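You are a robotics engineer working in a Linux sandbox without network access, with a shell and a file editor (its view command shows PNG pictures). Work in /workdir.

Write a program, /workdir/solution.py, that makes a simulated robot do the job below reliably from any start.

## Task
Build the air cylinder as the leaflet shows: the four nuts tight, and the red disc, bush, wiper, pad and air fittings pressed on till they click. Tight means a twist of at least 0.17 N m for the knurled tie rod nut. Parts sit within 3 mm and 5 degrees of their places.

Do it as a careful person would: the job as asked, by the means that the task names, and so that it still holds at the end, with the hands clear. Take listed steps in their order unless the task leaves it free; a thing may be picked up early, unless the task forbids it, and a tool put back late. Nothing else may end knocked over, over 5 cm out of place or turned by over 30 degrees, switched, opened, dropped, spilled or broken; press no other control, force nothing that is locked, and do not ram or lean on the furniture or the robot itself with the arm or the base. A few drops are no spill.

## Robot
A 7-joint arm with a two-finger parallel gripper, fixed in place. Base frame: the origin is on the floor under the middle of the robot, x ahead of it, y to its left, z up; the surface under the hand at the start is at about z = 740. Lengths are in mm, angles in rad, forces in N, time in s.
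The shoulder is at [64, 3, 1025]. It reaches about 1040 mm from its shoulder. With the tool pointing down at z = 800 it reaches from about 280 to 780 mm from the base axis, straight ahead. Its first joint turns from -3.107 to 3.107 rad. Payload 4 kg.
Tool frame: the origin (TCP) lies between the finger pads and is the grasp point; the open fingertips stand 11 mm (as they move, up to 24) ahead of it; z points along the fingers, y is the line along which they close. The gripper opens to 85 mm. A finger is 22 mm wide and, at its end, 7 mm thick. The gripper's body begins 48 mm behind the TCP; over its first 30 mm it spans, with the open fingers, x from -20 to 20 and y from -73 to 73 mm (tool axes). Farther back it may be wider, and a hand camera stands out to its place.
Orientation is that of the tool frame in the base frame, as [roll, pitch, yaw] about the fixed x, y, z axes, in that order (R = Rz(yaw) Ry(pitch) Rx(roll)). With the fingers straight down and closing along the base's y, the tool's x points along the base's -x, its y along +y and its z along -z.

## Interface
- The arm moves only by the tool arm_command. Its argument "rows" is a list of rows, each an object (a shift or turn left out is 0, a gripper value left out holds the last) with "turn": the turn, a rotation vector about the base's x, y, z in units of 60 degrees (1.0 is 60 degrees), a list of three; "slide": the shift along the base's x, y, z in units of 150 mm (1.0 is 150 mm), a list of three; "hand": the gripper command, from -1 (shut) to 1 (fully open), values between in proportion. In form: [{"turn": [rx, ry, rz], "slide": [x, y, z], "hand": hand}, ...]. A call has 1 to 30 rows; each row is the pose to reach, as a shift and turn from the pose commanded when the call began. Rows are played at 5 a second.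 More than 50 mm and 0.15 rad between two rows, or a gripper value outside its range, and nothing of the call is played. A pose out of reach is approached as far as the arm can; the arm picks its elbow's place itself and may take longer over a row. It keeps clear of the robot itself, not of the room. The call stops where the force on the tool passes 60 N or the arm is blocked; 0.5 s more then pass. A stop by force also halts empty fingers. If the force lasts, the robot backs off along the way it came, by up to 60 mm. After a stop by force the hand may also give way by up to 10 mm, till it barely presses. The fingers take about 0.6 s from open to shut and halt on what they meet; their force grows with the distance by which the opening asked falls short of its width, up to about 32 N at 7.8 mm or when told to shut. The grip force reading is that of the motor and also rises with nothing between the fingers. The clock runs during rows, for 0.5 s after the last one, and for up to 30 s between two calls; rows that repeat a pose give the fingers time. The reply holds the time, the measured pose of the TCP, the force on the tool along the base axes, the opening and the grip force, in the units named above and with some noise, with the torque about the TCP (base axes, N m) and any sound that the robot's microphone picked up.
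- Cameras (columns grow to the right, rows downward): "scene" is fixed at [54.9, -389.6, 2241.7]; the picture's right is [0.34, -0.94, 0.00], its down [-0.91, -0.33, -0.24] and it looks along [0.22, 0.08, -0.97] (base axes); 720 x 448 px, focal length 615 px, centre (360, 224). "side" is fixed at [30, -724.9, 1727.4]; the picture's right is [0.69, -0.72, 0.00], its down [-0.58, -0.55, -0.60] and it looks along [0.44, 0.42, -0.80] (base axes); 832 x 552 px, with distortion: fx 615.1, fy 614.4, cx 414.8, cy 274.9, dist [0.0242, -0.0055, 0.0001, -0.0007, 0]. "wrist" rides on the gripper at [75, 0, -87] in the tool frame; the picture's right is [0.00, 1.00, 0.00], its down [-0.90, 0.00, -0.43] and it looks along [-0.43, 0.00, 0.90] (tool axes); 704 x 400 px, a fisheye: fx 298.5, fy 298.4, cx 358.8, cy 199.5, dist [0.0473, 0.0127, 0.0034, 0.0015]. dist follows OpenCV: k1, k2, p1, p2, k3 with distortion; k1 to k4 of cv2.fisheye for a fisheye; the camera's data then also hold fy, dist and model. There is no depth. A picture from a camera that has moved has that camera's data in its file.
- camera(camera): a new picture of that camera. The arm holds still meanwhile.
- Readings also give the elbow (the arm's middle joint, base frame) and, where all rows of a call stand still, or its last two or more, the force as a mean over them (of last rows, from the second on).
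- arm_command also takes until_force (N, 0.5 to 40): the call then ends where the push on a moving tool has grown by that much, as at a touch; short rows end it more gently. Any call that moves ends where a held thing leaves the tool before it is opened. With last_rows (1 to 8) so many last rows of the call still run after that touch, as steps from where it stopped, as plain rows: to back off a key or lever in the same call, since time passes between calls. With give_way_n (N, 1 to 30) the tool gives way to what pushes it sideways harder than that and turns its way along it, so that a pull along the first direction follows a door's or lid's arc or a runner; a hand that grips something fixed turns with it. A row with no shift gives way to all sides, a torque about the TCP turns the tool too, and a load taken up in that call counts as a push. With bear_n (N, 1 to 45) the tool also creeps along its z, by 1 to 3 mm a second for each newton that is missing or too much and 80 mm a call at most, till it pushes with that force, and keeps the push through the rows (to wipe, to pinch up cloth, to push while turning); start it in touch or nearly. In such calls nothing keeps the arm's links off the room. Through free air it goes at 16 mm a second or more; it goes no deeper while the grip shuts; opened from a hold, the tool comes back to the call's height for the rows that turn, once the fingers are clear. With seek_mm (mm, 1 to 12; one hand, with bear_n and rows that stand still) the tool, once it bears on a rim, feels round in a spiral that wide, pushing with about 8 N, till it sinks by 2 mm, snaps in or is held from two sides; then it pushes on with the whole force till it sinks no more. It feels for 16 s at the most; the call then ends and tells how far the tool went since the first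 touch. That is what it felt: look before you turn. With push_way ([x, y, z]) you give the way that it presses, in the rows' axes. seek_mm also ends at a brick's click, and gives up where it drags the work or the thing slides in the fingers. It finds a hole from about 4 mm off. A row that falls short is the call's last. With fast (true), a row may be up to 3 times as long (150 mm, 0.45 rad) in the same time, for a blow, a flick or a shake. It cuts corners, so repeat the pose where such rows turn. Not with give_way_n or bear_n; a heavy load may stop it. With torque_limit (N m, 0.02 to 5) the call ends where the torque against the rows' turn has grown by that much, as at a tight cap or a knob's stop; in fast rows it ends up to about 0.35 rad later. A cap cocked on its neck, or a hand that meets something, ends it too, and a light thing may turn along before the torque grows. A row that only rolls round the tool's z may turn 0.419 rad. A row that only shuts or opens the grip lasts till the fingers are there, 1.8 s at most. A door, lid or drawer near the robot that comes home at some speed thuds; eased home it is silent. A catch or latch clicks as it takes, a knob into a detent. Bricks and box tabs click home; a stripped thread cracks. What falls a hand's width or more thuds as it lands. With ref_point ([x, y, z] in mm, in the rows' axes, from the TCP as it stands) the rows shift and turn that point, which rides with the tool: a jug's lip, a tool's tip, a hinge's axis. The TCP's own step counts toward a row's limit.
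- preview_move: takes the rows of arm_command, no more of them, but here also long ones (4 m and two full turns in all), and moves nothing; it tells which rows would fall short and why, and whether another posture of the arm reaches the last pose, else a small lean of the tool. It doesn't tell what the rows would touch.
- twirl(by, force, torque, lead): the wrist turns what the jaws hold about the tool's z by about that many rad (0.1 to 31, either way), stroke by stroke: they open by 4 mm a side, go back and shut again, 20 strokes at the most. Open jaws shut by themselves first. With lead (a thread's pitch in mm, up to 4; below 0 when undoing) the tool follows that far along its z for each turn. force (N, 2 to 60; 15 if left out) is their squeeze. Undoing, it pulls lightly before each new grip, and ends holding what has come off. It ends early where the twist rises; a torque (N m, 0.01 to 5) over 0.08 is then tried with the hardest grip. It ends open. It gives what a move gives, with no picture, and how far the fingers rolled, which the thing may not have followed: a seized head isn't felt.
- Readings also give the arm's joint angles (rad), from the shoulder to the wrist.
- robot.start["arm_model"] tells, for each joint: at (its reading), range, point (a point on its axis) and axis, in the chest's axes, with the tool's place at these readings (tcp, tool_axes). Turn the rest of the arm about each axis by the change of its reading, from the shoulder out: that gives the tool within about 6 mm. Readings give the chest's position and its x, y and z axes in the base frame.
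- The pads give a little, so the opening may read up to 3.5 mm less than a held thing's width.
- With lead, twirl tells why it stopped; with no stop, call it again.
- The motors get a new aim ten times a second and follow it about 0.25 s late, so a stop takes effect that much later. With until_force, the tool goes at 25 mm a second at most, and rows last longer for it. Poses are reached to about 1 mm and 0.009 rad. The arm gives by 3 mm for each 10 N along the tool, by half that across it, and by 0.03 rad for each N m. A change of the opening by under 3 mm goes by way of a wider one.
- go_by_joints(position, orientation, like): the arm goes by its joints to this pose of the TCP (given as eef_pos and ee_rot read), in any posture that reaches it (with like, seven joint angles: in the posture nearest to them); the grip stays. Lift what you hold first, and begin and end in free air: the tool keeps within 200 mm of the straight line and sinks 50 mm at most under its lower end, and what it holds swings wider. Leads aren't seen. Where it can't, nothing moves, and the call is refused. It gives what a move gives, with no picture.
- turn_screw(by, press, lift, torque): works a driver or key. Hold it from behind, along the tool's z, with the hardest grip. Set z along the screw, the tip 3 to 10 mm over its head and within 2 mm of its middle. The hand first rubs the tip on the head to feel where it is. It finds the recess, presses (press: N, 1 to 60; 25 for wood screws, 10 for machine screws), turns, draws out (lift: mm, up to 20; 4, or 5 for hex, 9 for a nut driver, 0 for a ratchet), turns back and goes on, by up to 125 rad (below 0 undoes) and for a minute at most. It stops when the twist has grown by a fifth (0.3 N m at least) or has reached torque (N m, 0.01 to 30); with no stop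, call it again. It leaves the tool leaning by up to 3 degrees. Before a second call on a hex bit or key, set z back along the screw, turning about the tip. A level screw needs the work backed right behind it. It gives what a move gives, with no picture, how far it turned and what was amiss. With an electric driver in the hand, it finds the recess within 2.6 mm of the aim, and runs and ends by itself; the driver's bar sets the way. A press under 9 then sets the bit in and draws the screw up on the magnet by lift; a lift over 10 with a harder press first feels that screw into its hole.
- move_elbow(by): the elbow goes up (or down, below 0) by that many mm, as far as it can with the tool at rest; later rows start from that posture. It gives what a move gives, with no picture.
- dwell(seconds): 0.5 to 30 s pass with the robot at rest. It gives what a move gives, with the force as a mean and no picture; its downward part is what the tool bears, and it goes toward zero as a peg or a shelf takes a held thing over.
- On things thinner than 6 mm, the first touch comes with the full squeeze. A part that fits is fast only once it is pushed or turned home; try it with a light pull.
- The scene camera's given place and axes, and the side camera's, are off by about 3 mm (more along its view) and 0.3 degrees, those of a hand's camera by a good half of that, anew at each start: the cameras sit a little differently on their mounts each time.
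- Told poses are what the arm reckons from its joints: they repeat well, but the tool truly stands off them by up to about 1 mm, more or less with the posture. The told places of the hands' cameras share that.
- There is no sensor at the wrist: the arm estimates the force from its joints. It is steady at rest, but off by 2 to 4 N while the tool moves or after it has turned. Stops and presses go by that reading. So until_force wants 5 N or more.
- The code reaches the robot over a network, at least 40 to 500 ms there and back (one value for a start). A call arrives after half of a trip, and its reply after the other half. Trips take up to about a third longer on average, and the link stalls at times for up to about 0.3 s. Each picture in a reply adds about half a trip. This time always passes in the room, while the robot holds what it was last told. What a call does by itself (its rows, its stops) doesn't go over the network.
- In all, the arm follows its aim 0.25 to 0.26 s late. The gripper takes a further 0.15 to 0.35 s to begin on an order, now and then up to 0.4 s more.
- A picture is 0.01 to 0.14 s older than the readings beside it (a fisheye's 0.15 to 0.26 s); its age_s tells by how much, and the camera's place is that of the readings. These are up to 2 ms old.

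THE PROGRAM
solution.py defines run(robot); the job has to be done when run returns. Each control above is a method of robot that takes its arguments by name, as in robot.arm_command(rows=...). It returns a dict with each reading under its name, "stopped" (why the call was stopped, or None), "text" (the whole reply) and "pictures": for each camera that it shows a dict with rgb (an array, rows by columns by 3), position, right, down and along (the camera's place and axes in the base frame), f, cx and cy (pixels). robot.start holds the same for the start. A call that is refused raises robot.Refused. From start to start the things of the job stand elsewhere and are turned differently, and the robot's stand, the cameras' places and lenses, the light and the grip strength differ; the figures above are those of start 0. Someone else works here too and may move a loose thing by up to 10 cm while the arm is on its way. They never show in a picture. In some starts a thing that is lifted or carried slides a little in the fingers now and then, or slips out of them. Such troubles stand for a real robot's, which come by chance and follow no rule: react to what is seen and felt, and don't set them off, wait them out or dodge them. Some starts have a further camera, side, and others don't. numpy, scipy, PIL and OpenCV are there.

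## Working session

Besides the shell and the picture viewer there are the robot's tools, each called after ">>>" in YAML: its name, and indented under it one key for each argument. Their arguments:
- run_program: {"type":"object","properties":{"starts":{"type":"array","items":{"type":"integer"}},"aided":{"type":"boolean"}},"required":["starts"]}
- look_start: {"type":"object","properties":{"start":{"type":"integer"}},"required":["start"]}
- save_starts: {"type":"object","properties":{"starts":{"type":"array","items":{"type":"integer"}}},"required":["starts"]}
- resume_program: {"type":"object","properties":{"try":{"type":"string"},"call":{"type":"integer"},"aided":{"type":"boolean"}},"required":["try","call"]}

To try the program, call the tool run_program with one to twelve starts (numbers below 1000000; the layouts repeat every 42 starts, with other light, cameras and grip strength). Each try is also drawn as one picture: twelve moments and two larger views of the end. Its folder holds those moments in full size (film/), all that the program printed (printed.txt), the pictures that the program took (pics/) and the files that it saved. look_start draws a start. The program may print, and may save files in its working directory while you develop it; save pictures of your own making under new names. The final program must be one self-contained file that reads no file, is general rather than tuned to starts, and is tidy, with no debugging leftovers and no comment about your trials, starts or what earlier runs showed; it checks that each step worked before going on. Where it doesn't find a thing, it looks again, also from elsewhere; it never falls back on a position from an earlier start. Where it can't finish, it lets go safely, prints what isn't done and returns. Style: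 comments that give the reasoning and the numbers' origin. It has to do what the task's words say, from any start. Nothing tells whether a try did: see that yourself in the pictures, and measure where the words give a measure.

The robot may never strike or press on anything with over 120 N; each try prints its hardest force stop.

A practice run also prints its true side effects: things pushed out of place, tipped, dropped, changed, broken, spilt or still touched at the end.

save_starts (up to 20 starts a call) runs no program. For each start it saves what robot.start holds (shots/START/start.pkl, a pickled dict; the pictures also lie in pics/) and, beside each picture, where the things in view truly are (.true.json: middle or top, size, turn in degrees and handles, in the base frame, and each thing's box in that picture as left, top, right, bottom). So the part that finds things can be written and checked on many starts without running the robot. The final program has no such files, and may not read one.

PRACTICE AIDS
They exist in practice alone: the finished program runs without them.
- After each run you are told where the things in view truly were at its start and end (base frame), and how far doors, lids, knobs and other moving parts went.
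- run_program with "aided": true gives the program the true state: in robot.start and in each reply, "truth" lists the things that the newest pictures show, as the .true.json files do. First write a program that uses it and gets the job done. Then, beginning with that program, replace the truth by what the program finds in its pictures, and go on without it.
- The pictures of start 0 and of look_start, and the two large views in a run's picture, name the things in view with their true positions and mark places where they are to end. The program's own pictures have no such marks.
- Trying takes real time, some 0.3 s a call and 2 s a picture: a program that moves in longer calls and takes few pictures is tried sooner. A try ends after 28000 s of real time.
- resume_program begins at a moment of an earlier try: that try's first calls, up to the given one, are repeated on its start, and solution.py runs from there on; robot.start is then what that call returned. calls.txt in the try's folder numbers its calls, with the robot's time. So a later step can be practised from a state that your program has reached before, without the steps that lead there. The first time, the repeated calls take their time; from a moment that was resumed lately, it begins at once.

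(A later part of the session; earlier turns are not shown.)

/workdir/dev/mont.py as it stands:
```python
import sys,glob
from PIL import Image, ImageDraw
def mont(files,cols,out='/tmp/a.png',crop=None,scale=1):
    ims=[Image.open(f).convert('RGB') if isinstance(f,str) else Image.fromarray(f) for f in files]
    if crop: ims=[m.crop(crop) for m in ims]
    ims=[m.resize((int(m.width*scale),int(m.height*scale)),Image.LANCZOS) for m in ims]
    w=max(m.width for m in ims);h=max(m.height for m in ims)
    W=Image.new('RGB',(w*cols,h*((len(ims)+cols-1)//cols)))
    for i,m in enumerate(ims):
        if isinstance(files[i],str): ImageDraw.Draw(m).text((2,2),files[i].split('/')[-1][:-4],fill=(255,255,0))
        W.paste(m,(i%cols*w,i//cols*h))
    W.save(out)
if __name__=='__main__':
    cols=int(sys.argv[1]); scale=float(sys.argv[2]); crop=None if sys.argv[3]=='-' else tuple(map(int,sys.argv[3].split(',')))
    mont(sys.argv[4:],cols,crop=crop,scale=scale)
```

>>> run_program:
  starts: [85,87,89,91,92,94,95,99,100,102]

```text
start 85: the program ran to its end; ended at 1364 s after 559 calls; force stops 0; side effects: none; picture: runs/057_start85/film.png
truly, at the start (base frame, mm): barrel seal middle [378.0, 499.0, 750.0], turned -45.0 degrees; piston rod middle [704.0, -43.0, 808.0], turned 175.0 degrees; piston seal middle [376.0, 615.0, 744.0], turned -65.0 degrees; sensor ring middle [326.0, 689.0, 743.0], turned -69.0 degrees; cushion ring middle [282.0, 514.0, 743.0], turned -23.0 degrees; cylinder barrel middle [640.0, 327.0, 772.0], turned -171.0 degrees; cylinder head middle [746.0, 165.0, 758.0], turned 39.0 degrees; retaining disc middle [311.0, 431.0, 752.0], turned -45.0 degrees; knurled tie rod nut middle [553.0, 411.0, 751.0], turned -64.0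 degrees; knurled tie rod nut middle [495.0, 51.0, 751.0], turned 133.0 degrees; knurled tie rod nut middle [432.0, 160.0, 751.0], turned -141.0 degrees; knurled tie rod nut middle [461.0, 474.0, 751.0], turned 90.0 degrees; rod bush middle [371.0, 250.0, 752.0], turned 81.0 degrees; rod wiper ring middle [242.0, 633.0, 752.0], turned -67.0 degrees; pressure pad middle [45.0, 526.0, 752.0], turned 71.0 degrees; air fitting middle [527.0, 111.0, 755.0], turned -59.0 degrees
truly, at the end (base frame, mm): barrel seal middle [466.0, 326.0, 774.0], turned -45.0 degrees; piston rod middle [467.0, 325.0, 835.0], turned 175.0 degrees; piston seal middle [466.0, 325.0, 792.0], turned -70.0 degrees; sensor ring middle [467.0, 325.0, 799.0], turned -157.0 degrees; cushion ring middle [467.0, 325.0, 813.0], turned -93.0 degrees; cylinder barrel middle [466.0, 325.0, 808.0], turned -124.0 degrees; cylinder head middle [477.0, 315.0, 852.0], turned -46.0 degrees; retaining disc middle [467.0, 325.0, 806.0], turned -45.0 degrees; knurled tie rod nut middle [467.0, 368.0, 869.0], turned -102.0 degrees; knurled tie rod nut middle [509.0, 325.0, 869.0], turned 122.0 degrees; knurled tie rod nut middle [467.0, 283.0, 869.0], turned -157.0 degrees; knurled tie rod nut middle [424.0, 325.0, 869.0], turned 81.0 degrees; rod bush middle [467.0, 325.0, 866.0], turned 94.0 degrees; rod wiper ring middle [467.0, 325.0, 882.0], turned -65.0 degrees; pressure pad middle [467.0, 325.0, 903.0], turned 74.0 degrees; air fitting middle [426.0, 366.0, 778.0], turned -57.0 degrees
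Trying again to fit the sensor ring: the sensor ring could not be got between the fingers.
Trying again to fit the cushion ring: the arm did not get through (stopped in row 1: the held thing left the tool; the commanded pose is now the measured one).

start 87: the program ran to its end; ended at 1319 s after 573 calls; force stops 0; side effects: none; picture: runs/057_start87/film.png
truly, at the start (base frame, mm): barrel seal middle [577.0, -49.0, 742.0], turned -92.0 degrees; piston rod middle [295.0, -81.0, 808.0], turned 48.0 degrees; piston seal middle [503.0, 145.0, 751.0], turned -62.0 degrees; sensor ring middle [612.0, 215.0, 743.0], turned -70.0 degrees; cushion ring middle [411.0, 129.0, 750.0], turned -82.0 degrees; cylinder barrel middle [524.0, -341.0, 772.0], turned -91.0 degrees; cylinder head middle [595.0, -465.0, 758.0], turned 103.0 degrees; retaining disc middle [422.0, 39.0, 752.0], turned -93.0 degrees; knurled tie rod nut middle [312.0, 87.0, 751.0], turned -2.0 degrees; knurled tie rod nut middle [432.0, -34.0, 751.0], turned -49.0 degrees; knurled tie rod nut middle [276.0, -376.0, 751.0], turned 75.0 degrees; knurled tie rod nut middle [271.0, -453.0, 751.0], turned 62.0 degrees; rod bush middle [358.0, -238.0, 752.0], turned -129.0 degrees; rod wiper ring middle [435.0, 195.0, 752.0], turned -99.0 degrees; pressure pad middle [353.0, 218.0, 752.0], turned 115.0 degrees; air fitting middle [347.0, -328.0, 755.0], turned 91.0 degrees
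truly, at the end (base frame, mm): barrel seal middle [460.0, -149.0, 774.0], turned -93.0 degrees; piston rod middle [460.0, -150.0, 835.0], turned 48.0 degrees; piston seal middle [460.0, -150.0, 792.0], turned -38.0 degrees; sensor ring middle [460.0, -150.0, 799.0], turned -76.0 degrees; cushion ring middle [460.0, -149.0, 813.0], turned -106.0 degrees; cylinder barrel middle [460.0, -150.0, 808.0], turned -72.0 degrees; cylinder head middle [460.0, -165.0, 852.0], turned -91.0 degrees; retaining disc middle [460.0, -150.0, 806.0], turned -91.0 degrees; knurled tie rod nut middle [430.0, -180.0, 869.0], turned -82.0 degrees; knurled tie rod nut middle [490.0, -120.0, 869.0], turned -132.0 degrees; knurled tie rod nut middle [490.0, -180.0, 869.0], turned 73.0 degrees; knurled tie rod nut middle [430.0, -120.0, 869.0], turned 65.0 degrees; rod bush middle [460.0, -150.0, 866.0], turned -112.0 degrees; rod wiper ring middle [460.0, -150.0, 882.0], turned -101.0 degrees; pressure pad middle [460.0, -150.0, 903.0], turned 116.0 degrees; air fitting middle [460.0, -92.0, 778.0], turned 91.0 degrees
Trying again to fit the cylinder barrel: the cylinder barrel is not where it was.

start 89: the program ran to its end; ended at 1299 s after 557 calls; force stops 0; side effects: none; picture: runs/057_start89/film.png
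truly, at the start (base frame, mm): barrel seal middle [541.0, 212.0, 748.0], turned -89.0 degrees; piston rod middle [267.0, -35.0, 808.0], turned 24.0 degrees; piston seal middle [517.0, 308.0, 752.0], turned -98.0 degrees; sensor ring middle [613.0, 367.0, 743.0], turned -81.0 degrees; cushion ring middle [360.0, 158.0, 743.0], turned -99.0 degrees; cylinder barrel middle [364.0, 33.0, 772.0], turned -51.0 degrees; cylinder head middle [644.0, -298.0, 758.0], turned -131.0 degrees; retaining disc middle [425.0, 185.0, 752.0], turned -90.0 degrees; knurled tie rod nut middle [589.0, -21.0, 751.0], turned 29.0 degrees; knurled tie rod nut middle [249.0, -204.0, 751.0], turned 74.0 degrees; knurled tie rod nut middle [364.0, 210.0, 751.0], turned -5.0 degrees; knurled tie rod nut middle [344.0, -191.0, 751.0], turned 161.0 degrees; rod bush middle [328.0, -265.0, 752.0], turned -66.0 degrees; rod wiper ring middle [339.0, 260.0, 744.0], turned -116.0 degrees; pressure pad middle [259.0, -140.0, 752.0], turned -23.0 degrees; air fitting middle [523.0, -198.0, 755.0], turned -24.0 degrees
truly, at the end (base frame, mm): barrel seal middle [460.0, 1.0, 774.0], turned -135.0 degrees; piston rod middle [460.0, 1.0, 836.0], turned 24.0 degrees; piston seal middle [460.0, 0.0, 792.0], turned -99.0 degrees; sensor ring middle [460.0, 1.0, 799.0], turned -76.0 degrees; cushion ring middle [460.0, 1.0, 813.0], turned -137.0 degrees; cylinder barrel middle [460.0, 0.0, 808.0], turned -21.0 degrees; cylinder head middle [460.0, -14.0, 852.0], turned -90.0 degrees; retaining disc middle [460.0, 1.0, 806.0], turned -88.0 degrees; knurled tie rod nut middle [490.0, 30.0, 869.0], turned -47.0 degrees; knurled tie rod nut middle [430.0, 30.0, 869.0], turned 125.0 degrees; knurled tie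 rod nut middle [430.0, -30.0, 869.0], turned -19.0 degrees; knurled tie rod nut middle [490.0, -30.0, 869.0], turned 138.0 degrees; rod bush middle [460.0, 1.0, 866.0], turned -68.0 degrees; rod wiper ring middle [460.0, 1.0, 882.0], turned -115.0 degrees; pressure pad middle [460.0, 1.0, 903.0], turned 9.0 degrees; air fitting middle [460.0, 58.0, 778.0], turned -25.0 degrees
Trying again to fit the tie rod nut: the part slipped out of the fingers.

start 91: the program ran to its end; ended at 1184 s after 540 calls; force stops 0; side effects: none; picture: runs/057_start91/film.png
truly, at the start (base frame, mm): barrel seal middle [457.0, 410.0, 749.0], turned -42.0 degrees; piston rod middle [708.0, 194.0, 808.0], turned -34.0 degrees; piston seal middle [498.0, 542.0, 744.0], turned -67.0 degrees; sensor ring middle [441.0, 601.0, 743.0], turned -7.0 degrees; cushion ring middle [326.0, 423.0, 751.0], turned -59.0 degrees; cylinder barrel middle [824.0, -81.0, 772.0], turned -147.0 degrees; cylinder head middle [557.0, -10.0, 758.0], turned -55.0 degrees; retaining disc middle [382.0, 361.0, 752.0], turned -45.0 degrees; knurled tie rod nut middle [434.0, 192.0, 751.0], turned 99.0 degrees; knurled tie rod nut middle [386.0, 271.0, 751.0], turned -78.0 degrees; knurled tie rod nut middle [251.0, 406.0, 751.0], turned -145.0 degrees; knurled tie rod nut middle [366.0, 180.0, 751.0], turned 136.0 degrees; rod bush middle [349.0, 239.0, 752.0], turned -55.0 degrees; rod wiper ring middle [241.0, 339.0, 744.0], turned -64.0 degrees; pressure pad middle [282.0, 221.0, 752.0], turned 17.0 degrees; air fitting middle [847.0, 133.0, 755.0], turned -15.0 degrees
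truly, at the end (base frame, mm): barrel seal middle [537.0, 254.0, 774.0], turned -51.0 degrees; piston rod middle [537.0, 255.0, 835.0], turned -33.0 degrees; piston seal middle [538.0, 255.0, 792.0], turned -55.0 degrees; cylinder barrel middle [537.0, 255.0, 808.0], turned 169.0 degrees; cylinder head middle [548.0, 244.0, 852.0], turned -45.0 degrees; knurled tie rod nut middle [537.0, 297.0, 869.0], turned 61.0 degrees; knurled tie rod nut middle [537.0, 212.0, 869.0], turned -72.0 degrees; knurled tie rod nut middle [495.0, 255.0, 869.0], turned -147.0 degrees; knurled tie rod nut middle [580.0, 255.0, 869.0], turned 132.0 degrees; rod bush middle [537.0, 255.0, 866.0], turned -27.0 degrees; rod wiper ring middle [537.0, 255.0, 882.0], turned -66.0 degrees; pressure pad middle [537.0, 255.0, 903.0], turned 15.0 degrees; air fitting middle [496.0, 296.0, 778.0], turned -30.0 degrees; air fitting middle [578.0, 214.0, 863.0], turned -55.0 degrees

start 92: the program ran to its end; ended at 1704 s after 728 calls; force stops 0; side effects: none; picture: runs/057_start92/film.png
truly, at the start (base frame, mm): barrel seal middle [396.0, 546.0, 742.0], turned -49.0 degrees; piston rod middle [483.0, 119.0, 808.0], turned -38.0 degrees; piston seal middle [311.0, 569.0, 752.0], turned -44.0 degrees; sensor ring middle [258.0, 619.0, 751.0], turned -45.0 degrees; cushion ring middle [253.0, 469.0, 750.0], turned -51.0 degrees; cylinder barrel middle [510.0, 420.0, 772.0], turned -144.0 degrees; cylinder head middle [791.0, 184.0, 758.0], turned -142.0 degrees; retaining disc middle [311.0, 431.0, 752.0], turned -45.0 degrees; knurled tie rod nut middle [498.0, 523.0, 751.0], turned -54.0 degrees; knurled tie rod nut middle [600.0, 271.0, 751.0], turned -24.0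 degrees; knurled tie rod nut middle [227.0, 359.0, 751.0], turned -66.0 degrees; knurled tie rod nut middle [320.0, 291.0, 751.0], turned 142.0 degrees; rod bush middle [733.0, 13.0, 752.0], turned 133.0 degrees; rod wiper ring middle [115.0, 456.0, 744.0], turned -75.0 degrees; pressure pad middle [290.0, 200.0, 752.0], turned 105.0 degrees; air fitting middle [403.0, 250.0, 755.0], turned 178.0 degrees
truly, at the end (base frame, mm): barrel seal middle [466.0, 325.0, 774.0], turned -64.0 degrees; piston rod middle [467.0, 325.0, 835.0], turned 19.0 degrees; piston seal middle [467.0, 325.0, 792.0], turned 9.0 degrees; sensor ring middle [466.0, 325.0, 799.0], turned -36.0 degrees; cushion ring middle [466.0, 325.0, 813.0], turned -173.0 degrees; cylinder barrel middle [466.0, 326.0, 808.0], turned -115.0 degrees; cylinder head middle [477.0, 315.0, 852.0], turned -45.0 degrees; retaining disc middle [467.0, 325.0, 806.0], turned -31.0 degrees; knurled tie rod nut middle [509.0, 325.0, 869.0], turned -105.0 degrees; knurled tie rod nut middle [467.0, 368.0, 869.0], turned -46.0 degrees; knurled tie rod nut middle [424.0, 325.0, 869.0], turned -109.0 degrees; knurled tie rod nut middle [467.0, 283.0, 869.0], turned 133.0 degrees; rod bush middle [466.0, 326.0, 866.0], turned 150.0 degrees; rod wiper ring middle [466.0, 326.0, 882.0], turned -74.0 degrees; pressure pad middle [467.0, 325.0, 903.0], turned 146.0 degrees; air fitting middle [507.0, 284.0, 863.0], turned 133.0 degrees
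Trying again to fit the piston rod: the piston rod does not go in.
Trying again to fit the tie rod nut: the arm did not get through (stopped in row 1: the held thing left the tool; the commanded pose is now the measured one).
Trying again to fit the tie rod nut: the tie rod nut hangs askew in the fingers.
Trying again to fit the pressure pad: the arm did not get through (stopped in row 7: the held thing left the tool; the commanded pose is now the measured one).

start 94: the program ran to its end; ended at 297 s after 128 calls; force stops 0; side effects: none; picture: runs/057_start94/film.png
truly, at the start (base frame, mm): barrel seal middle [552.0, 16.0, 747.0], turned -89.0 degrees; piston rod middle [590.0, -396.0, 756.0], turned 51.0 degrees; piston seal middle [617.0, 139.0, 744.0], turned -124.0 degrees; sensor ring middle [698.0, 139.0, 743.0], turned -110.0 degrees; cushion ring middle [488.0, 130.0, 750.0], turned -93.0 degrees; cylinder barrel middle [605.0, -320.0, 772.0], turned -73.0 degrees; cylinder head middle [336.0, -531.0, 758.0], turned -6.0 degrees; retaining disc middle [477.0, 37.0, 752.0], turned -93.0 degrees; knurled tie rod nut middle [402.0, -78.0, 751.0], turned -106.0 degrees; knurled tie rod nut middle [615.0, -230.0, 751.0], turned -71.0 degrees; knurled tie rod nut middle [605.0, -63.0, 751.0], turned -64.0 degrees; knurled tie rod nut middle [375.0, 31.0, 751.0], turned 98.0 degrees; rod bush middle [379.0, -225.0, 752.0], turned -145.0 degrees; rod wiper ring middle [408.0, 140.0, 744.0], turned -87.0 degrees; pressure pad middle [341.0, 101.0, 752.0], turned 25.0 degrees; air fitting middle [605.0, -520.0, 755.0], turned 89.0 degrees
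truly, at the end (base frame, mm): barrel seal middle [552.0, 16.0, 747.0], turned -89.0 degrees; piston rod middle [590.0, -396.0, 756.0], turned 51.0 degrees; piston seal middle [617.0, 139.0, 744.0], turned -124.0 degrees; sensor ring middle [698.0, 139.0, 743.0], turned -110.0 degrees; cushion ring middle [488.0, 130.0, 750.0], turned -93.0 degrees; cylinder barrel middle [605.0, -320.0, 772.0], turned -73.0 degrees; cylinder head middle [336.0, -531.0, 758.0], turned -6.0 degrees; retaining disc middle [477.0, 37.0, 752.0], turned -93.0 degrees; knurled tie rod nut middle [402.0, -78.0, 751.0], turned -106.0 degrees; knurled tie rod nut middle [615.0, -230.0, 751.0], turned -71.0 degrees; knurled tie rod nut middle [605.0, -63.0, 751.0], turned -64.0 degrees; knurled tie rod nut middle [375.0, 31.0, 751.0], turned 98.0 degrees; rod bush middle [379.0, -225.0, 752.0], turned -145.0 degrees; rod wiper ring middle [408.0, 140.0, 744.0], turned -87.0 degrees; pressure pad middle [341.0, 101.0, 752.0], turned 25.0 degrees; air fitting middle [605.0, -520.0, 755.0], turned 89.0 degrees
Stopped: the barrel seal is nowhere to be seen.
Not done: fit barrel seal (1), fit piston rod (1), fit piston seal (1), fit sensor ring (1), fit retaining disc (1), fit cushion ring (1), fit cylinder barrel (1), fit cylinder head (1), fit tie rod nut (4), tighten tie rod nut (4), retighten tie rod nut (4), fit rod bush (1), fit rod wiper ring (1), fit pressure pad (1), fit air fitting (2).

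start 95: the program ran to its end; ended at 1487 s after 677 calls; force stops 0; side effects: none; picture: runs/057_start95/film.png
truly, at the start (base frame, mm): barrel seal middle [474.0, -321.0, 747.0], turned -105.0 degrees; piston rod middle [190.0, -333.0, 756.0], turned -2.0 degrees; piston seal middle [563.0, -272.0, 750.0], turned -138.0 degrees; sensor ring middle [670.0, -249.0, 743.0], turned -157.0 degrees; cushion ring middle [440.0, -162.0, 743.0], turned -147.0 degrees; cylinder barrel middle [16.0, -499.0, 772.0], turned 110.0 degrees; cylinder head middle [164.0, -704.0, 758.0], turned -48.0 degrees; retaining disc middle [428.0, -241.0, 752.0], turned -139.0 degrees; knurled tie rod nut middle [223.0, -292.0, 751.0], turned 39.0 degrees; knurled tie rod nut middle [175.0, -264.0, 751.0], turned 94.0 degrees; knurled tie rod nut middle [206.0, -579.0, 751.0], turned -22.0 degrees; knurled tie rod nut middle [56.0, -718.0, 751.0], turned 7.0 degrees; rod bush middle [443.0, -415.0, 752.0], turned -124.0 degrees; rod wiper ring middle [523.0, -199.0, 744.0], turned -114.0 degrees; pressure pad middle [474.0, -76.0, 752.0], turned 17.0 degrees; air fitting middle [275.0, -454.0, 765.0], turned 137.0 degrees
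truly, at the end (base frame, mm): barrel seal middle [325.0, -396.0, 774.0], turned -87.0 degrees; piston rod middle [325.0, -396.0, 835.0], turned 11.0 degrees; piston seal middle [326.0, -396.0, 792.0], turned -99.0 degrees; sensor ring middle [326.0, -396.0, 799.0], turned -149.0 degrees; cushion ring middle [325.0, -396.0, 813.0], turned -99.0 degrees; cylinder barrel middle [326.0, -396.0, 808.0], turned 109.0 degrees; cylinder head middle [315.0, -406.0, 852.0], turned -136.0 degrees; retaining disc middle [325.0, -396.0, 806.0], turned -144.0 degrees; knurled tie rod nut middle [325.0, -438.0, 869.0], turned 32.0 degrees; knurled tie rod nut middle [368.0, -396.0, 869.0], turned 41.0 degrees; knurled tie rod nut middle [325.0, -354.0, 869.0], turned -35.0 degrees; knurled tie rod nut middle [283.0, -396.0, 869.0], turned 37.0 degrees; rod bush middle [325.0, -396.0, 866.0], turned -109.0 degrees; rod wiper ring middle [325.0, -396.0, 882.0], turned -119.0 degrees; pressure pad middle [325.0, -396.0, 903.0], turned 16.0 degrees; air fitting middle [284.0, -436.0, 863.0], turned -133.0 degrees
Trying again to fit the piston rod: the piston rod is not where it was.
Trying again to fit the tie rod nut: the arm did not get through (stopped in row 1: the held thing left the tool; the commanded pose is now the measured one).
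Trying again to fit the tie rod nut: the part slipped out of the fingers.
Trying again to fit the air fitting: the air fitting hangs askew in the fingers.

start 99: the program ran to its end; ended at 1348 s after 515 calls; force stops 0; side effects: none; picture: runs/057_start99/film.png
truly, at the start (base frame, mm): barrel seal middle [549.0, 140.0, 748.0], turned -86.0 degrees; piston rod middle [310.0, -178.0, 808.0], turned 94.0 degrees; piston seal middle [664.0, 72.0, 744.0], turned -88.0 degrees; sensor ring middle [647.0, 240.0, 743.0], turned -87.0 degrees; cushion ring middle [403.0, 135.0, 743.0], turned -66.0 degrees; cylinder barrel middle [355.0, -42.0, 772.0], turned 39.0 degrees; cylinder head middle [375.0, -292.0, 758.0], turned -108.0 degrees; retaining disc middle [475.0, 85.0, 752.0], turned -90.0 degrees; knurled tie rod nut middle [418.0, 298.0, 751.0], turned -2.0 degrees; knurled tie rod nut middle [615.0, -132.0, 751.0], turned 44.0 degrees; knurled tie rod nut middle [386.0, -437.0, 751.0], turned -102.0 degrees; knurled tie rod nut middle [585.0, -320.0, 751.0], turned 123.0 degrees; rod bush middle [639.0, -360.0, 752.0], turned 120.0 degrees; rod wiper ring middle [365.0, 198.0, 744.0], turned -71.0 degrees; pressure pad middle [374.0, 61.0, 752.0], turned 34.0 degrees; air fitting middle [517.0, -433.0, 755.0], turned 153.0 degrees
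truly, at the end (base frame, mm): barrel seal middle [510.0, -100.0, 774.0], turned -131.0 degrees; piston rod middle [510.0, -100.0, 836.0], turned 95.0 degrees; piston seal middle [510.0, -100.0, 792.0], turned -86.0 degrees; sensor ring middle [510.0, -99.0, 799.0], turned -79.0 degrees; cushion ring middle [511.0, -99.0, 813.0], turned -16.0 degrees; cylinder barrel middle [510.0, -100.0, 808.0], turned 38.0 degrees; cylinder head middle [510.0, -114.0, 852.0], turned -90.0 degrees; retaining disc middle [510.0, -100.0, 806.0], turned -106.0 degrees; knurled tie rod nut middle [480.0, -70.0, 869.0], turned -6.0 degrees; knurled tie rod nut middle [540.0, -70.0, 869.0], turned -8.0 degrees; knurled tie rod nut middle [540.0, -130.0, 869.0], turned -109.0 degrees; knurled tie rod nut middle [480.0, -130.0, 869.0], turned 124.0 degrees; rod bush middle [511.0, -99.0, 866.0], turned 135.0 degrees; rod wiper ring middle [511.0, -99.0, 882.0], turned -73.0 degrees; pressure pad middle [510.0, -99.0, 903.0], turned 34.0 degrees; air fitting middle [510.0, -157.0, 863.0], turned 151.0 degrees

start 100: the program ran to its end; ended at 1269 s after 545 calls; force stops 0; side effects: none; picture: runs/057_start100/film.png
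truly, at the start (base frame, mm): barrel seal middle [592.0, 47.0, 748.0], turned -91.0 degrees; piston rod middle [586.0, -114.0, 808.0], turned 109.0 degrees; piston seal middle [564.0, 143.0, 752.0], turned -108.0 degrees; sensor ring middle [611.0, 223.0, 743.0], turned -97.0 degrees; cushion ring middle [428.0, 105.0, 743.0], turned -82.0 degrees; cylinder barrel middle [315.0, -306.0, 772.0], turned -108.0 degrees; cylinder head middle [624.0, -471.0, 758.0], turned 110.0 degrees; retaining disc middle [475.0, 35.0, 752.0], turned -90.0 degrees; knurled tie rod nut middle [382.0, -131.0, 751.0], turned 140.0 degrees; knurled tie rod nut middle [350.0, -430.0, 751.0], turned 147.0 degrees; knurled tie rod nut middle [552.0, -303.0, 751.0], turned -60.0 degrees; knurled tie rod nut middle [533.0, -27.0, 751.0], turned -37.0 degrees; rod bush middle [615.0, -372.0, 752.0], turned -4.0 degrees; rod wiper ring middle [419.0, 186.0, 744.0], turned -71.0 degrees; pressure pad middle [493.0, 257.0, 752.0], turned 178.0 degrees; air fitting middle [399.0, -519.0, 755.0], turned -31.0 degrees
truly, at the end (base frame, mm): barrel seal middle [510.0, -149.0, 774.0], turned -45.0 degrees; piston rod middle [510.0, -150.0, 835.0], turned 108.0 degrees; piston seal middle [510.0, -150.0, 792.0], turned -108.0 degrees; sensor ring middle [510.0, -150.0, 799.0], turned -103.0 degrees; cushion ring middle [510.0, -150.0, 813.0], turned -136.0 degrees; cylinder barrel middle [510.0, -150.0, 808.0], turned -106.0 degrees; cylinder head middle [509.0, -165.0, 852.0], turned -90.0 degrees; retaining disc middle [510.0, -150.0, 806.0], turned -77.0 degrees; knurled tie rod nut middle [480.0, -180.0, 869.0], turned 91.0 degrees; knurled tie rod nut middle [480.0, -120.0, 869.0],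 turned 139.0 degrees; knurled tie rod nut middle [540.0, -180.0, 869.0], turned -58.0 degrees; knurled tie rod nut middle [540.0, -120.0, 869.0], turned -104.0 degrees; rod bush middle [509.0, -150.0, 866.0], turned 25.0 degrees; rod wiper ring middle [509.0, -150.0, 882.0], turned -73.0 degrees; pressure pad middle [510.0, -150.0, 903.0], turned 180.0 degrees; air fitting middle [510.0, -92.0, 778.0], turned -32.0 degrees

start 102: the program ran to its end; ended at 1327 s after 569 calls; force stops 0; side effects: none; picture: runs/057_start102/film.png
truly, at the start (base frame, mm): barrel seal middle [549.0, 108.0, 746.0], turned -86.0 degrees; piston rod middle [316.0, -271.0, 808.0], turned -60.0 degrees; piston seal middle [573.0, 206.0, 752.0], turned -93.0 degrees; sensor ring middle [647.0, 236.0, 743.0], turned -116.0 degrees; cushion ring middle [462.0, 218.0, 750.0], turned -96.0 degrees; cylinder barrel middle [590.0, -296.0, 772.0], turned -85.0 degrees; cylinder head middle [342.0, -403.0, 758.0], turned 180.0 degrees; retaining disc middle [471.0, 138.0, 752.0], turned -89.0 degrees; knurled tie rod nut middle [394.0, 89.0, 751.0], turned 112.0 degrees; knurled tie rod nut middle [616.0, -23.0, 751.0], turned 36.0 degrees; knurled tie rod nut middle [301.0, -68.0, 751.0], turned 31.0 degrees; knurled tie rod nut middle [611.0, 25.0, 751.0], turned 94.0 degrees; rod bush middle [383.0, -126.0, 752.0], turned -141.0 degrees; rod wiper ring middle [409.0, 307.0, 744.0], turned -67.0 degrees; pressure pad middle [386.0, 220.0, 752.0], turned 35.0 degrees; air fitting middle [346.0, -53.0, 755.0], turned -41.0 degrees
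truly, at the end (base frame, mm): barrel seal middle [510.0, -50.0, 774.0], turned -104.0 degrees; piston rod middle [510.0, -50.0, 835.0], turned 12.0 degrees; piston seal middle [510.0, -50.0, 792.0], turned -11.0 degrees; sensor ring middle [510.0, -50.0, 799.0], turned -112.0 degrees; cushion ring middle [510.0, -50.0, 813.0], turned -104.0 degrees; cylinder barrel middle [510.0, -49.0, 808.0], turned -85.0 degrees; cylinder head middle [510.0, -65.0, 852.0], turned -90.0 degrees; retaining disc middle [510.0, -50.0, 806.0], turned -89.0 degrees; knurled tie rod nut middle [480.0, -20.0, 869.0], turned 108.0 degrees; knurled tie rod nut middle [540.0, -20.0, 869.0], turned 25.0 degrees; knurled tie rod nut middle [540.0, -80.0, 869.0], turned 54.0 degrees; knurled tie rod nut middle [480.0, -80.0, 869.0], turned 115.0 degrees; rod bush middle [510.0, -50.0, 866.0], turned -127.0 degrees; rod wiper ring middle [510.0, -50.0, 882.0], turned -69.0 degrees; pressure pad middle [510.0, -50.0, 903.0], turned 34.0 degrees; air fitting middle [510.0, -108.0, 863.0], turned -39.0 degrees
```

```bash
cd /workdir; ls dev; ls runs/057_start94 runs/057_start94/pics | head -60; cat runs/057_start94/printed.txt
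```

```text
au.py
base0.py
base1.py
crop.py
d1.py
d2.py
d3.py
d4.py
d5.py
d6.py
d7.py
d8.py
det.py
devlog.py
dr
e1.py
e10.py
e2.py
e3.py
e4.py
e5.py
e6.py
e7.py
e8.py
e9.py
ed.py
exp.py
f1.py
fin
final_v1.py
final_v2.py
final_v3.py
fp.py
h1.py
h2.py
h3.py
h4.py
h5.py
h6.py
h7.py
h8.py
h9.py
k1.py
k2.py
kin0.py
lc
lf
lg
lk
meas.py
mk
mont.py
off.py
plan.py
r1.py
r2.py
sl
sm
src
src_old1
src_old2
src_old3
src_v2
t1.py
t2.py
t3.py
t4.py
t5.py
t6.py
t7.py
x1.py
x10.py
x11.py
x12.py
x13.py
x2.py
x3.py
x4.py
x5.py
x6.py
x7.py
x8.py
x9.py
runs/057_start94:
calls.txt
film
film.png
pics
printed.txt
solution.py

runs/057_start94/pics:
000_scene.json
000_scene.png
000_side.json
000_side.png
000_wrist.json
000_wrist.png
004_wrist.json
004_wrist.png
007_wrist.json
007_wrist.png
009_wrist.json
009_wrist.png
011_wrist.json
011_wrist.png
014_wrist.json
014_wrist.png
016_wrist.json
016_wrist.png
018_wrist.json
018_wrist.png
021_wrist.json
021_wrist.png
023_wrist.json
023_wrist.png
025_wrist.json
025_wrist.png
028_wrist.json
028_wrist.png
030_wrist.json
030_wrist.png
032_wrist.json
032_wrist.png
036_wrist.json
036_wrist.png
038_wrist.json
038_wrist.png
041_wrist.json
041_wrist.png
043_wrist.json
043_wrist.png
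046_wrist.json
046_wrist.png
056_wrist.json
056_wrist.png
058_wrist.json
058_wrist.png
060_wrist.json
060_wrist.png
063_wrist.json
063_wrist.png
065_wrist.json
Stopped: the barrel seal is nowhere to be seen.
Not done: fit barrel seal (1), fit piston rod (1), fit piston seal (1), fit sensor ring (1), fit retaining disc (1), fit cushion ring (1), fit cylinder barrel (1), fit cylinder head (1), fit tie rod nut (4), tighten tie rod nut (4), retighten tie rod nut (4), fit rod bush (1), fit rod wiper ring (1), fit pressure pad (1), fit air fitting (2).
```

```bash
cd /workdir/dev; cat crop.py; cat off.py; cat det.py; wc -l src/*; cat mk fin
```

```text
# crop.py: crops round a world point from a run's own pictures
import glob,json,numpy as np,cv2
from PIL import Image, ImageDraw
def crops(run,pt,first=0,near=260,half=45,size=200):
    out=[]
    for f in sorted(glob.glob(f'/workdir/runs/{run}/pics/*_wrist.json'),key=lambda f:int(f.split('/')[-1].split('_')[0])):
        k=int(f.split('/')[-1].split('_')[0]); c=json.load(open(f)); d=np.array(pt)-c['position']
        v=np.array([c['right'],c['down'],c['along']])@d
        if k<first or np.linalg.norm(d)>near or v[2]<20: continue
        K=np.array([[c['f'],0,c['cx']],[0,c['fy'],c['cy']],[0,0,1]])
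        u=cv2.fisheye.projectPoints(v.reshape(1,1,3),np.zeros(3),np.zeros(3),K,np.array(c['dist']))[0].ravel()
        if not(10<u[0]<694 and 10<u[1]<380): continue
        h=half*c['f']/np.linalg.norm(d)
        im=Image.open(f[:-4]+'png').convert('RGB').crop((u[0]-h,u[1]-h,u[0]+h,u[1]+h)).resize((size,size),Image.BICUBIC)
        ImageDraw.Draw(im).text((3,3),f'{run[-2:]} {k}',fill='yellow'); out.append(im)
    return out
def sheet(ims,cols=7):
    s=ims[0].size[0]; W=Image.new('RGB',(cols*s,-(-len(ims)//cols)*s))
    for k,im in enumerate(ims): W.paste(im,(k%cols*s,k//cols*s))
    W.save('/tmp/a.png')
import glob,pickle,json,sys,os,time
sys.path.insert(0,"/workdir/dev")
from PIL import Image
for _f in sorted(glob.glob('/workdir/dev/src/*.py')): exec(compile(open(_f).read(),_f,'exec'))
np.set_printoptions(precision=2,suppress=True,linewidth=200)
from mont import mont
log=print
def lv(f,mount=np.zeros(12)):
    p=pickle.load(open(f[:-4]+'.pkl','rb')); p['rgb']=np.array(Image.open(f[:-4]+'.png').convert('RGB')); v=View(p,Pose(*p['pose'][:2]),p['pose'][2],mount); v.truth=p.get('truth'); v.file=f; return v
NAMES={'barrel seal':SEAL,'piston rod':ROD,'piston seal':BLUE,'sensor ring':BROWN,'cushion ring':YELLOW,'cylinder barrel':BARREL,'cylinder head':HEAD,'retaining disc':RED,'knurled tie rod nut':NUT,'rod bush':BUSH,'rod wiper ring':WIPER,'pressure pad':PAD,'air fitting':FITTING}
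def draw(view,items,centre=None,half=60,scale=4):
    c=np.round(view.project(items[0][1].out(UP*items[0][0].height/2) if centre is None else centre)).astype(int)
    M=np.array([[scale,0,scale*(half-c[0])],[0,scale,scale*(half-c[1])]],float)
    im=cv2.warpAffine(view.rgb.astype(np.uint8),M,(int(2*half*scale),)*2,flags=cv2.INTER_CUBIC)
    for s,p in items:
        for q in view.project(p.out(s.outline(p.into(view.pos))[0])):
            cv2.circle(im,tuple(int(round(k)) for k in M@[*q,1]),1,(255,0,255),-1)
    return im

SURVEYS=[0,2,3,4,5,7,10,11,13,14,23,31]
def survey(d):
    if isinstance(d,int): d='019_start%d'%d
    V=[lv(f) for f in sorted(glob.glob('/workdir/runs/%s/p0*.png'%d))[:13]]
    m=np.r_[np.zeros(6),np.mean([v.offset for v in V],0)]
    T={}
    for v in V:
        v.remount(m)
        for t in v.truth or []: T[(t['name'],tuple(t['centre']))]=t
    return V,list(T.values())
def rd(run): return sorted(glob.glob('/workdir/runs/%s*'%run))[0]
def pv(run,n):
    f=rd(run)+'/p%04d.png'%n; p=pickle.load(open(f[:-4]+'.pkl','rb')); v=lv(f,p['mount'])
    v.fix=p['fixture'] and Pose(*p['fixture']); v.step=None if p['step'] is None else (INSIDE+NUTS+OUTSIDE)[p['step']]; v.held=p['held'] and Pose(*p['held'][1:]); return v
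def pics(run): return [int(f[-8:-4]) for f in sorted(glob.glob(rd(run)+'/p[0-9]*.png'))]
exec(open('/workdir/dev/off.py').read())
M6=vec(0.6,0.5,-1.2,-0.0023,0.0017,0.001)
def check(b,T,n):
    out=[]
    for it in b.items:
        c=it.middle+(it.pose.axes[:,0]*15 if it.shape is HEAD else 0)
        t=min([t for t in T if NAMES.get(t['name']) is it.shape],key=lambda t:norm(t['centre']-c)); e=c-t['centre']; tl=np.degrees(angle_between(it.pose.axis,UP))
        if (norm(e)>6 or abs(tl-t['tilt'])>6 or it.score<0.5) and not (it.shape is FITTING and norm(e)>30 and it.score>.6): out.append('%s e=%s tilt %.0f/%d s=%.2f'%(it.shape.name,e.round(1),tl,t['tilt'],it.score))
    print(n,len(b.items),'; '.join(out))
for n in [int(a) for a in sys.argv[2:]] or SURVEYS:
    V,T=survey(n); t0=time.time(); m=np.r_[M6,np.mean([v.offset for v in V],0)]
    for v in V: v.remount(m)
    s,F=Chart(V,Pose([400,0,740]),(450,800)).best(fixture_pattern,130,16,np.arange(-1.2,1.21,0.1))
    F=Pose(F.pos,rot(UP*round(heading(F.axes[:,0])/np.pi*4)*np.pi/4))
    b=Bench(F,V); c=b.chart(V); t1=time.time()
    log=print if sys.argv[1]=='v' else (lambda *a: print(n,*a) if a[1] in sys.argv[1].split(',') else None)
    for s in PARTS: b.find(c,s,s.count)
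    check(b,T,'%d (%.0f+%.0fs)'%(n,t1-t0,time.time()-t1))
   166 src/10_geom.py
   157 src/20_view.py
   220 src/30_arm.py
   285 src/45_shapes.py
   115 src/50_chart.py
    54 src/55_fixture.py
   308 src/60_bench.py
   473 src/70_handler.py
   478 src/80_builder.py
  2256 total
#!/bin/bash
cd /workdir/dev; cat src/*.py devlog.py "$@" > ../solution.py; python -m py_compile ../solution.py
#!/usr/bin/env python
# builds the final single file (default ../solution.py)
import glob,sys,py_compile
s=''.join(open(f).read() for f in sorted(glob.glob('/workdir/dev/src/*.py')))
s='\n'.join(l for l in s.split('\n') if not l.endswith('# DEV')).rstrip()+'\n'
f=sys.argv[1] if sys.argv[1:] else '/workdir/solution.py'
open(f,'w').write(s); py_compile.compile(f,doraise=True)
for i,l in enumerate(s.split('\n'),1):
    if len(l)>100 or ' log(' in l or l!=l.rstrip(): print(i,l)
print(s.count('\n'),'lines',len(s),'bytes')
```

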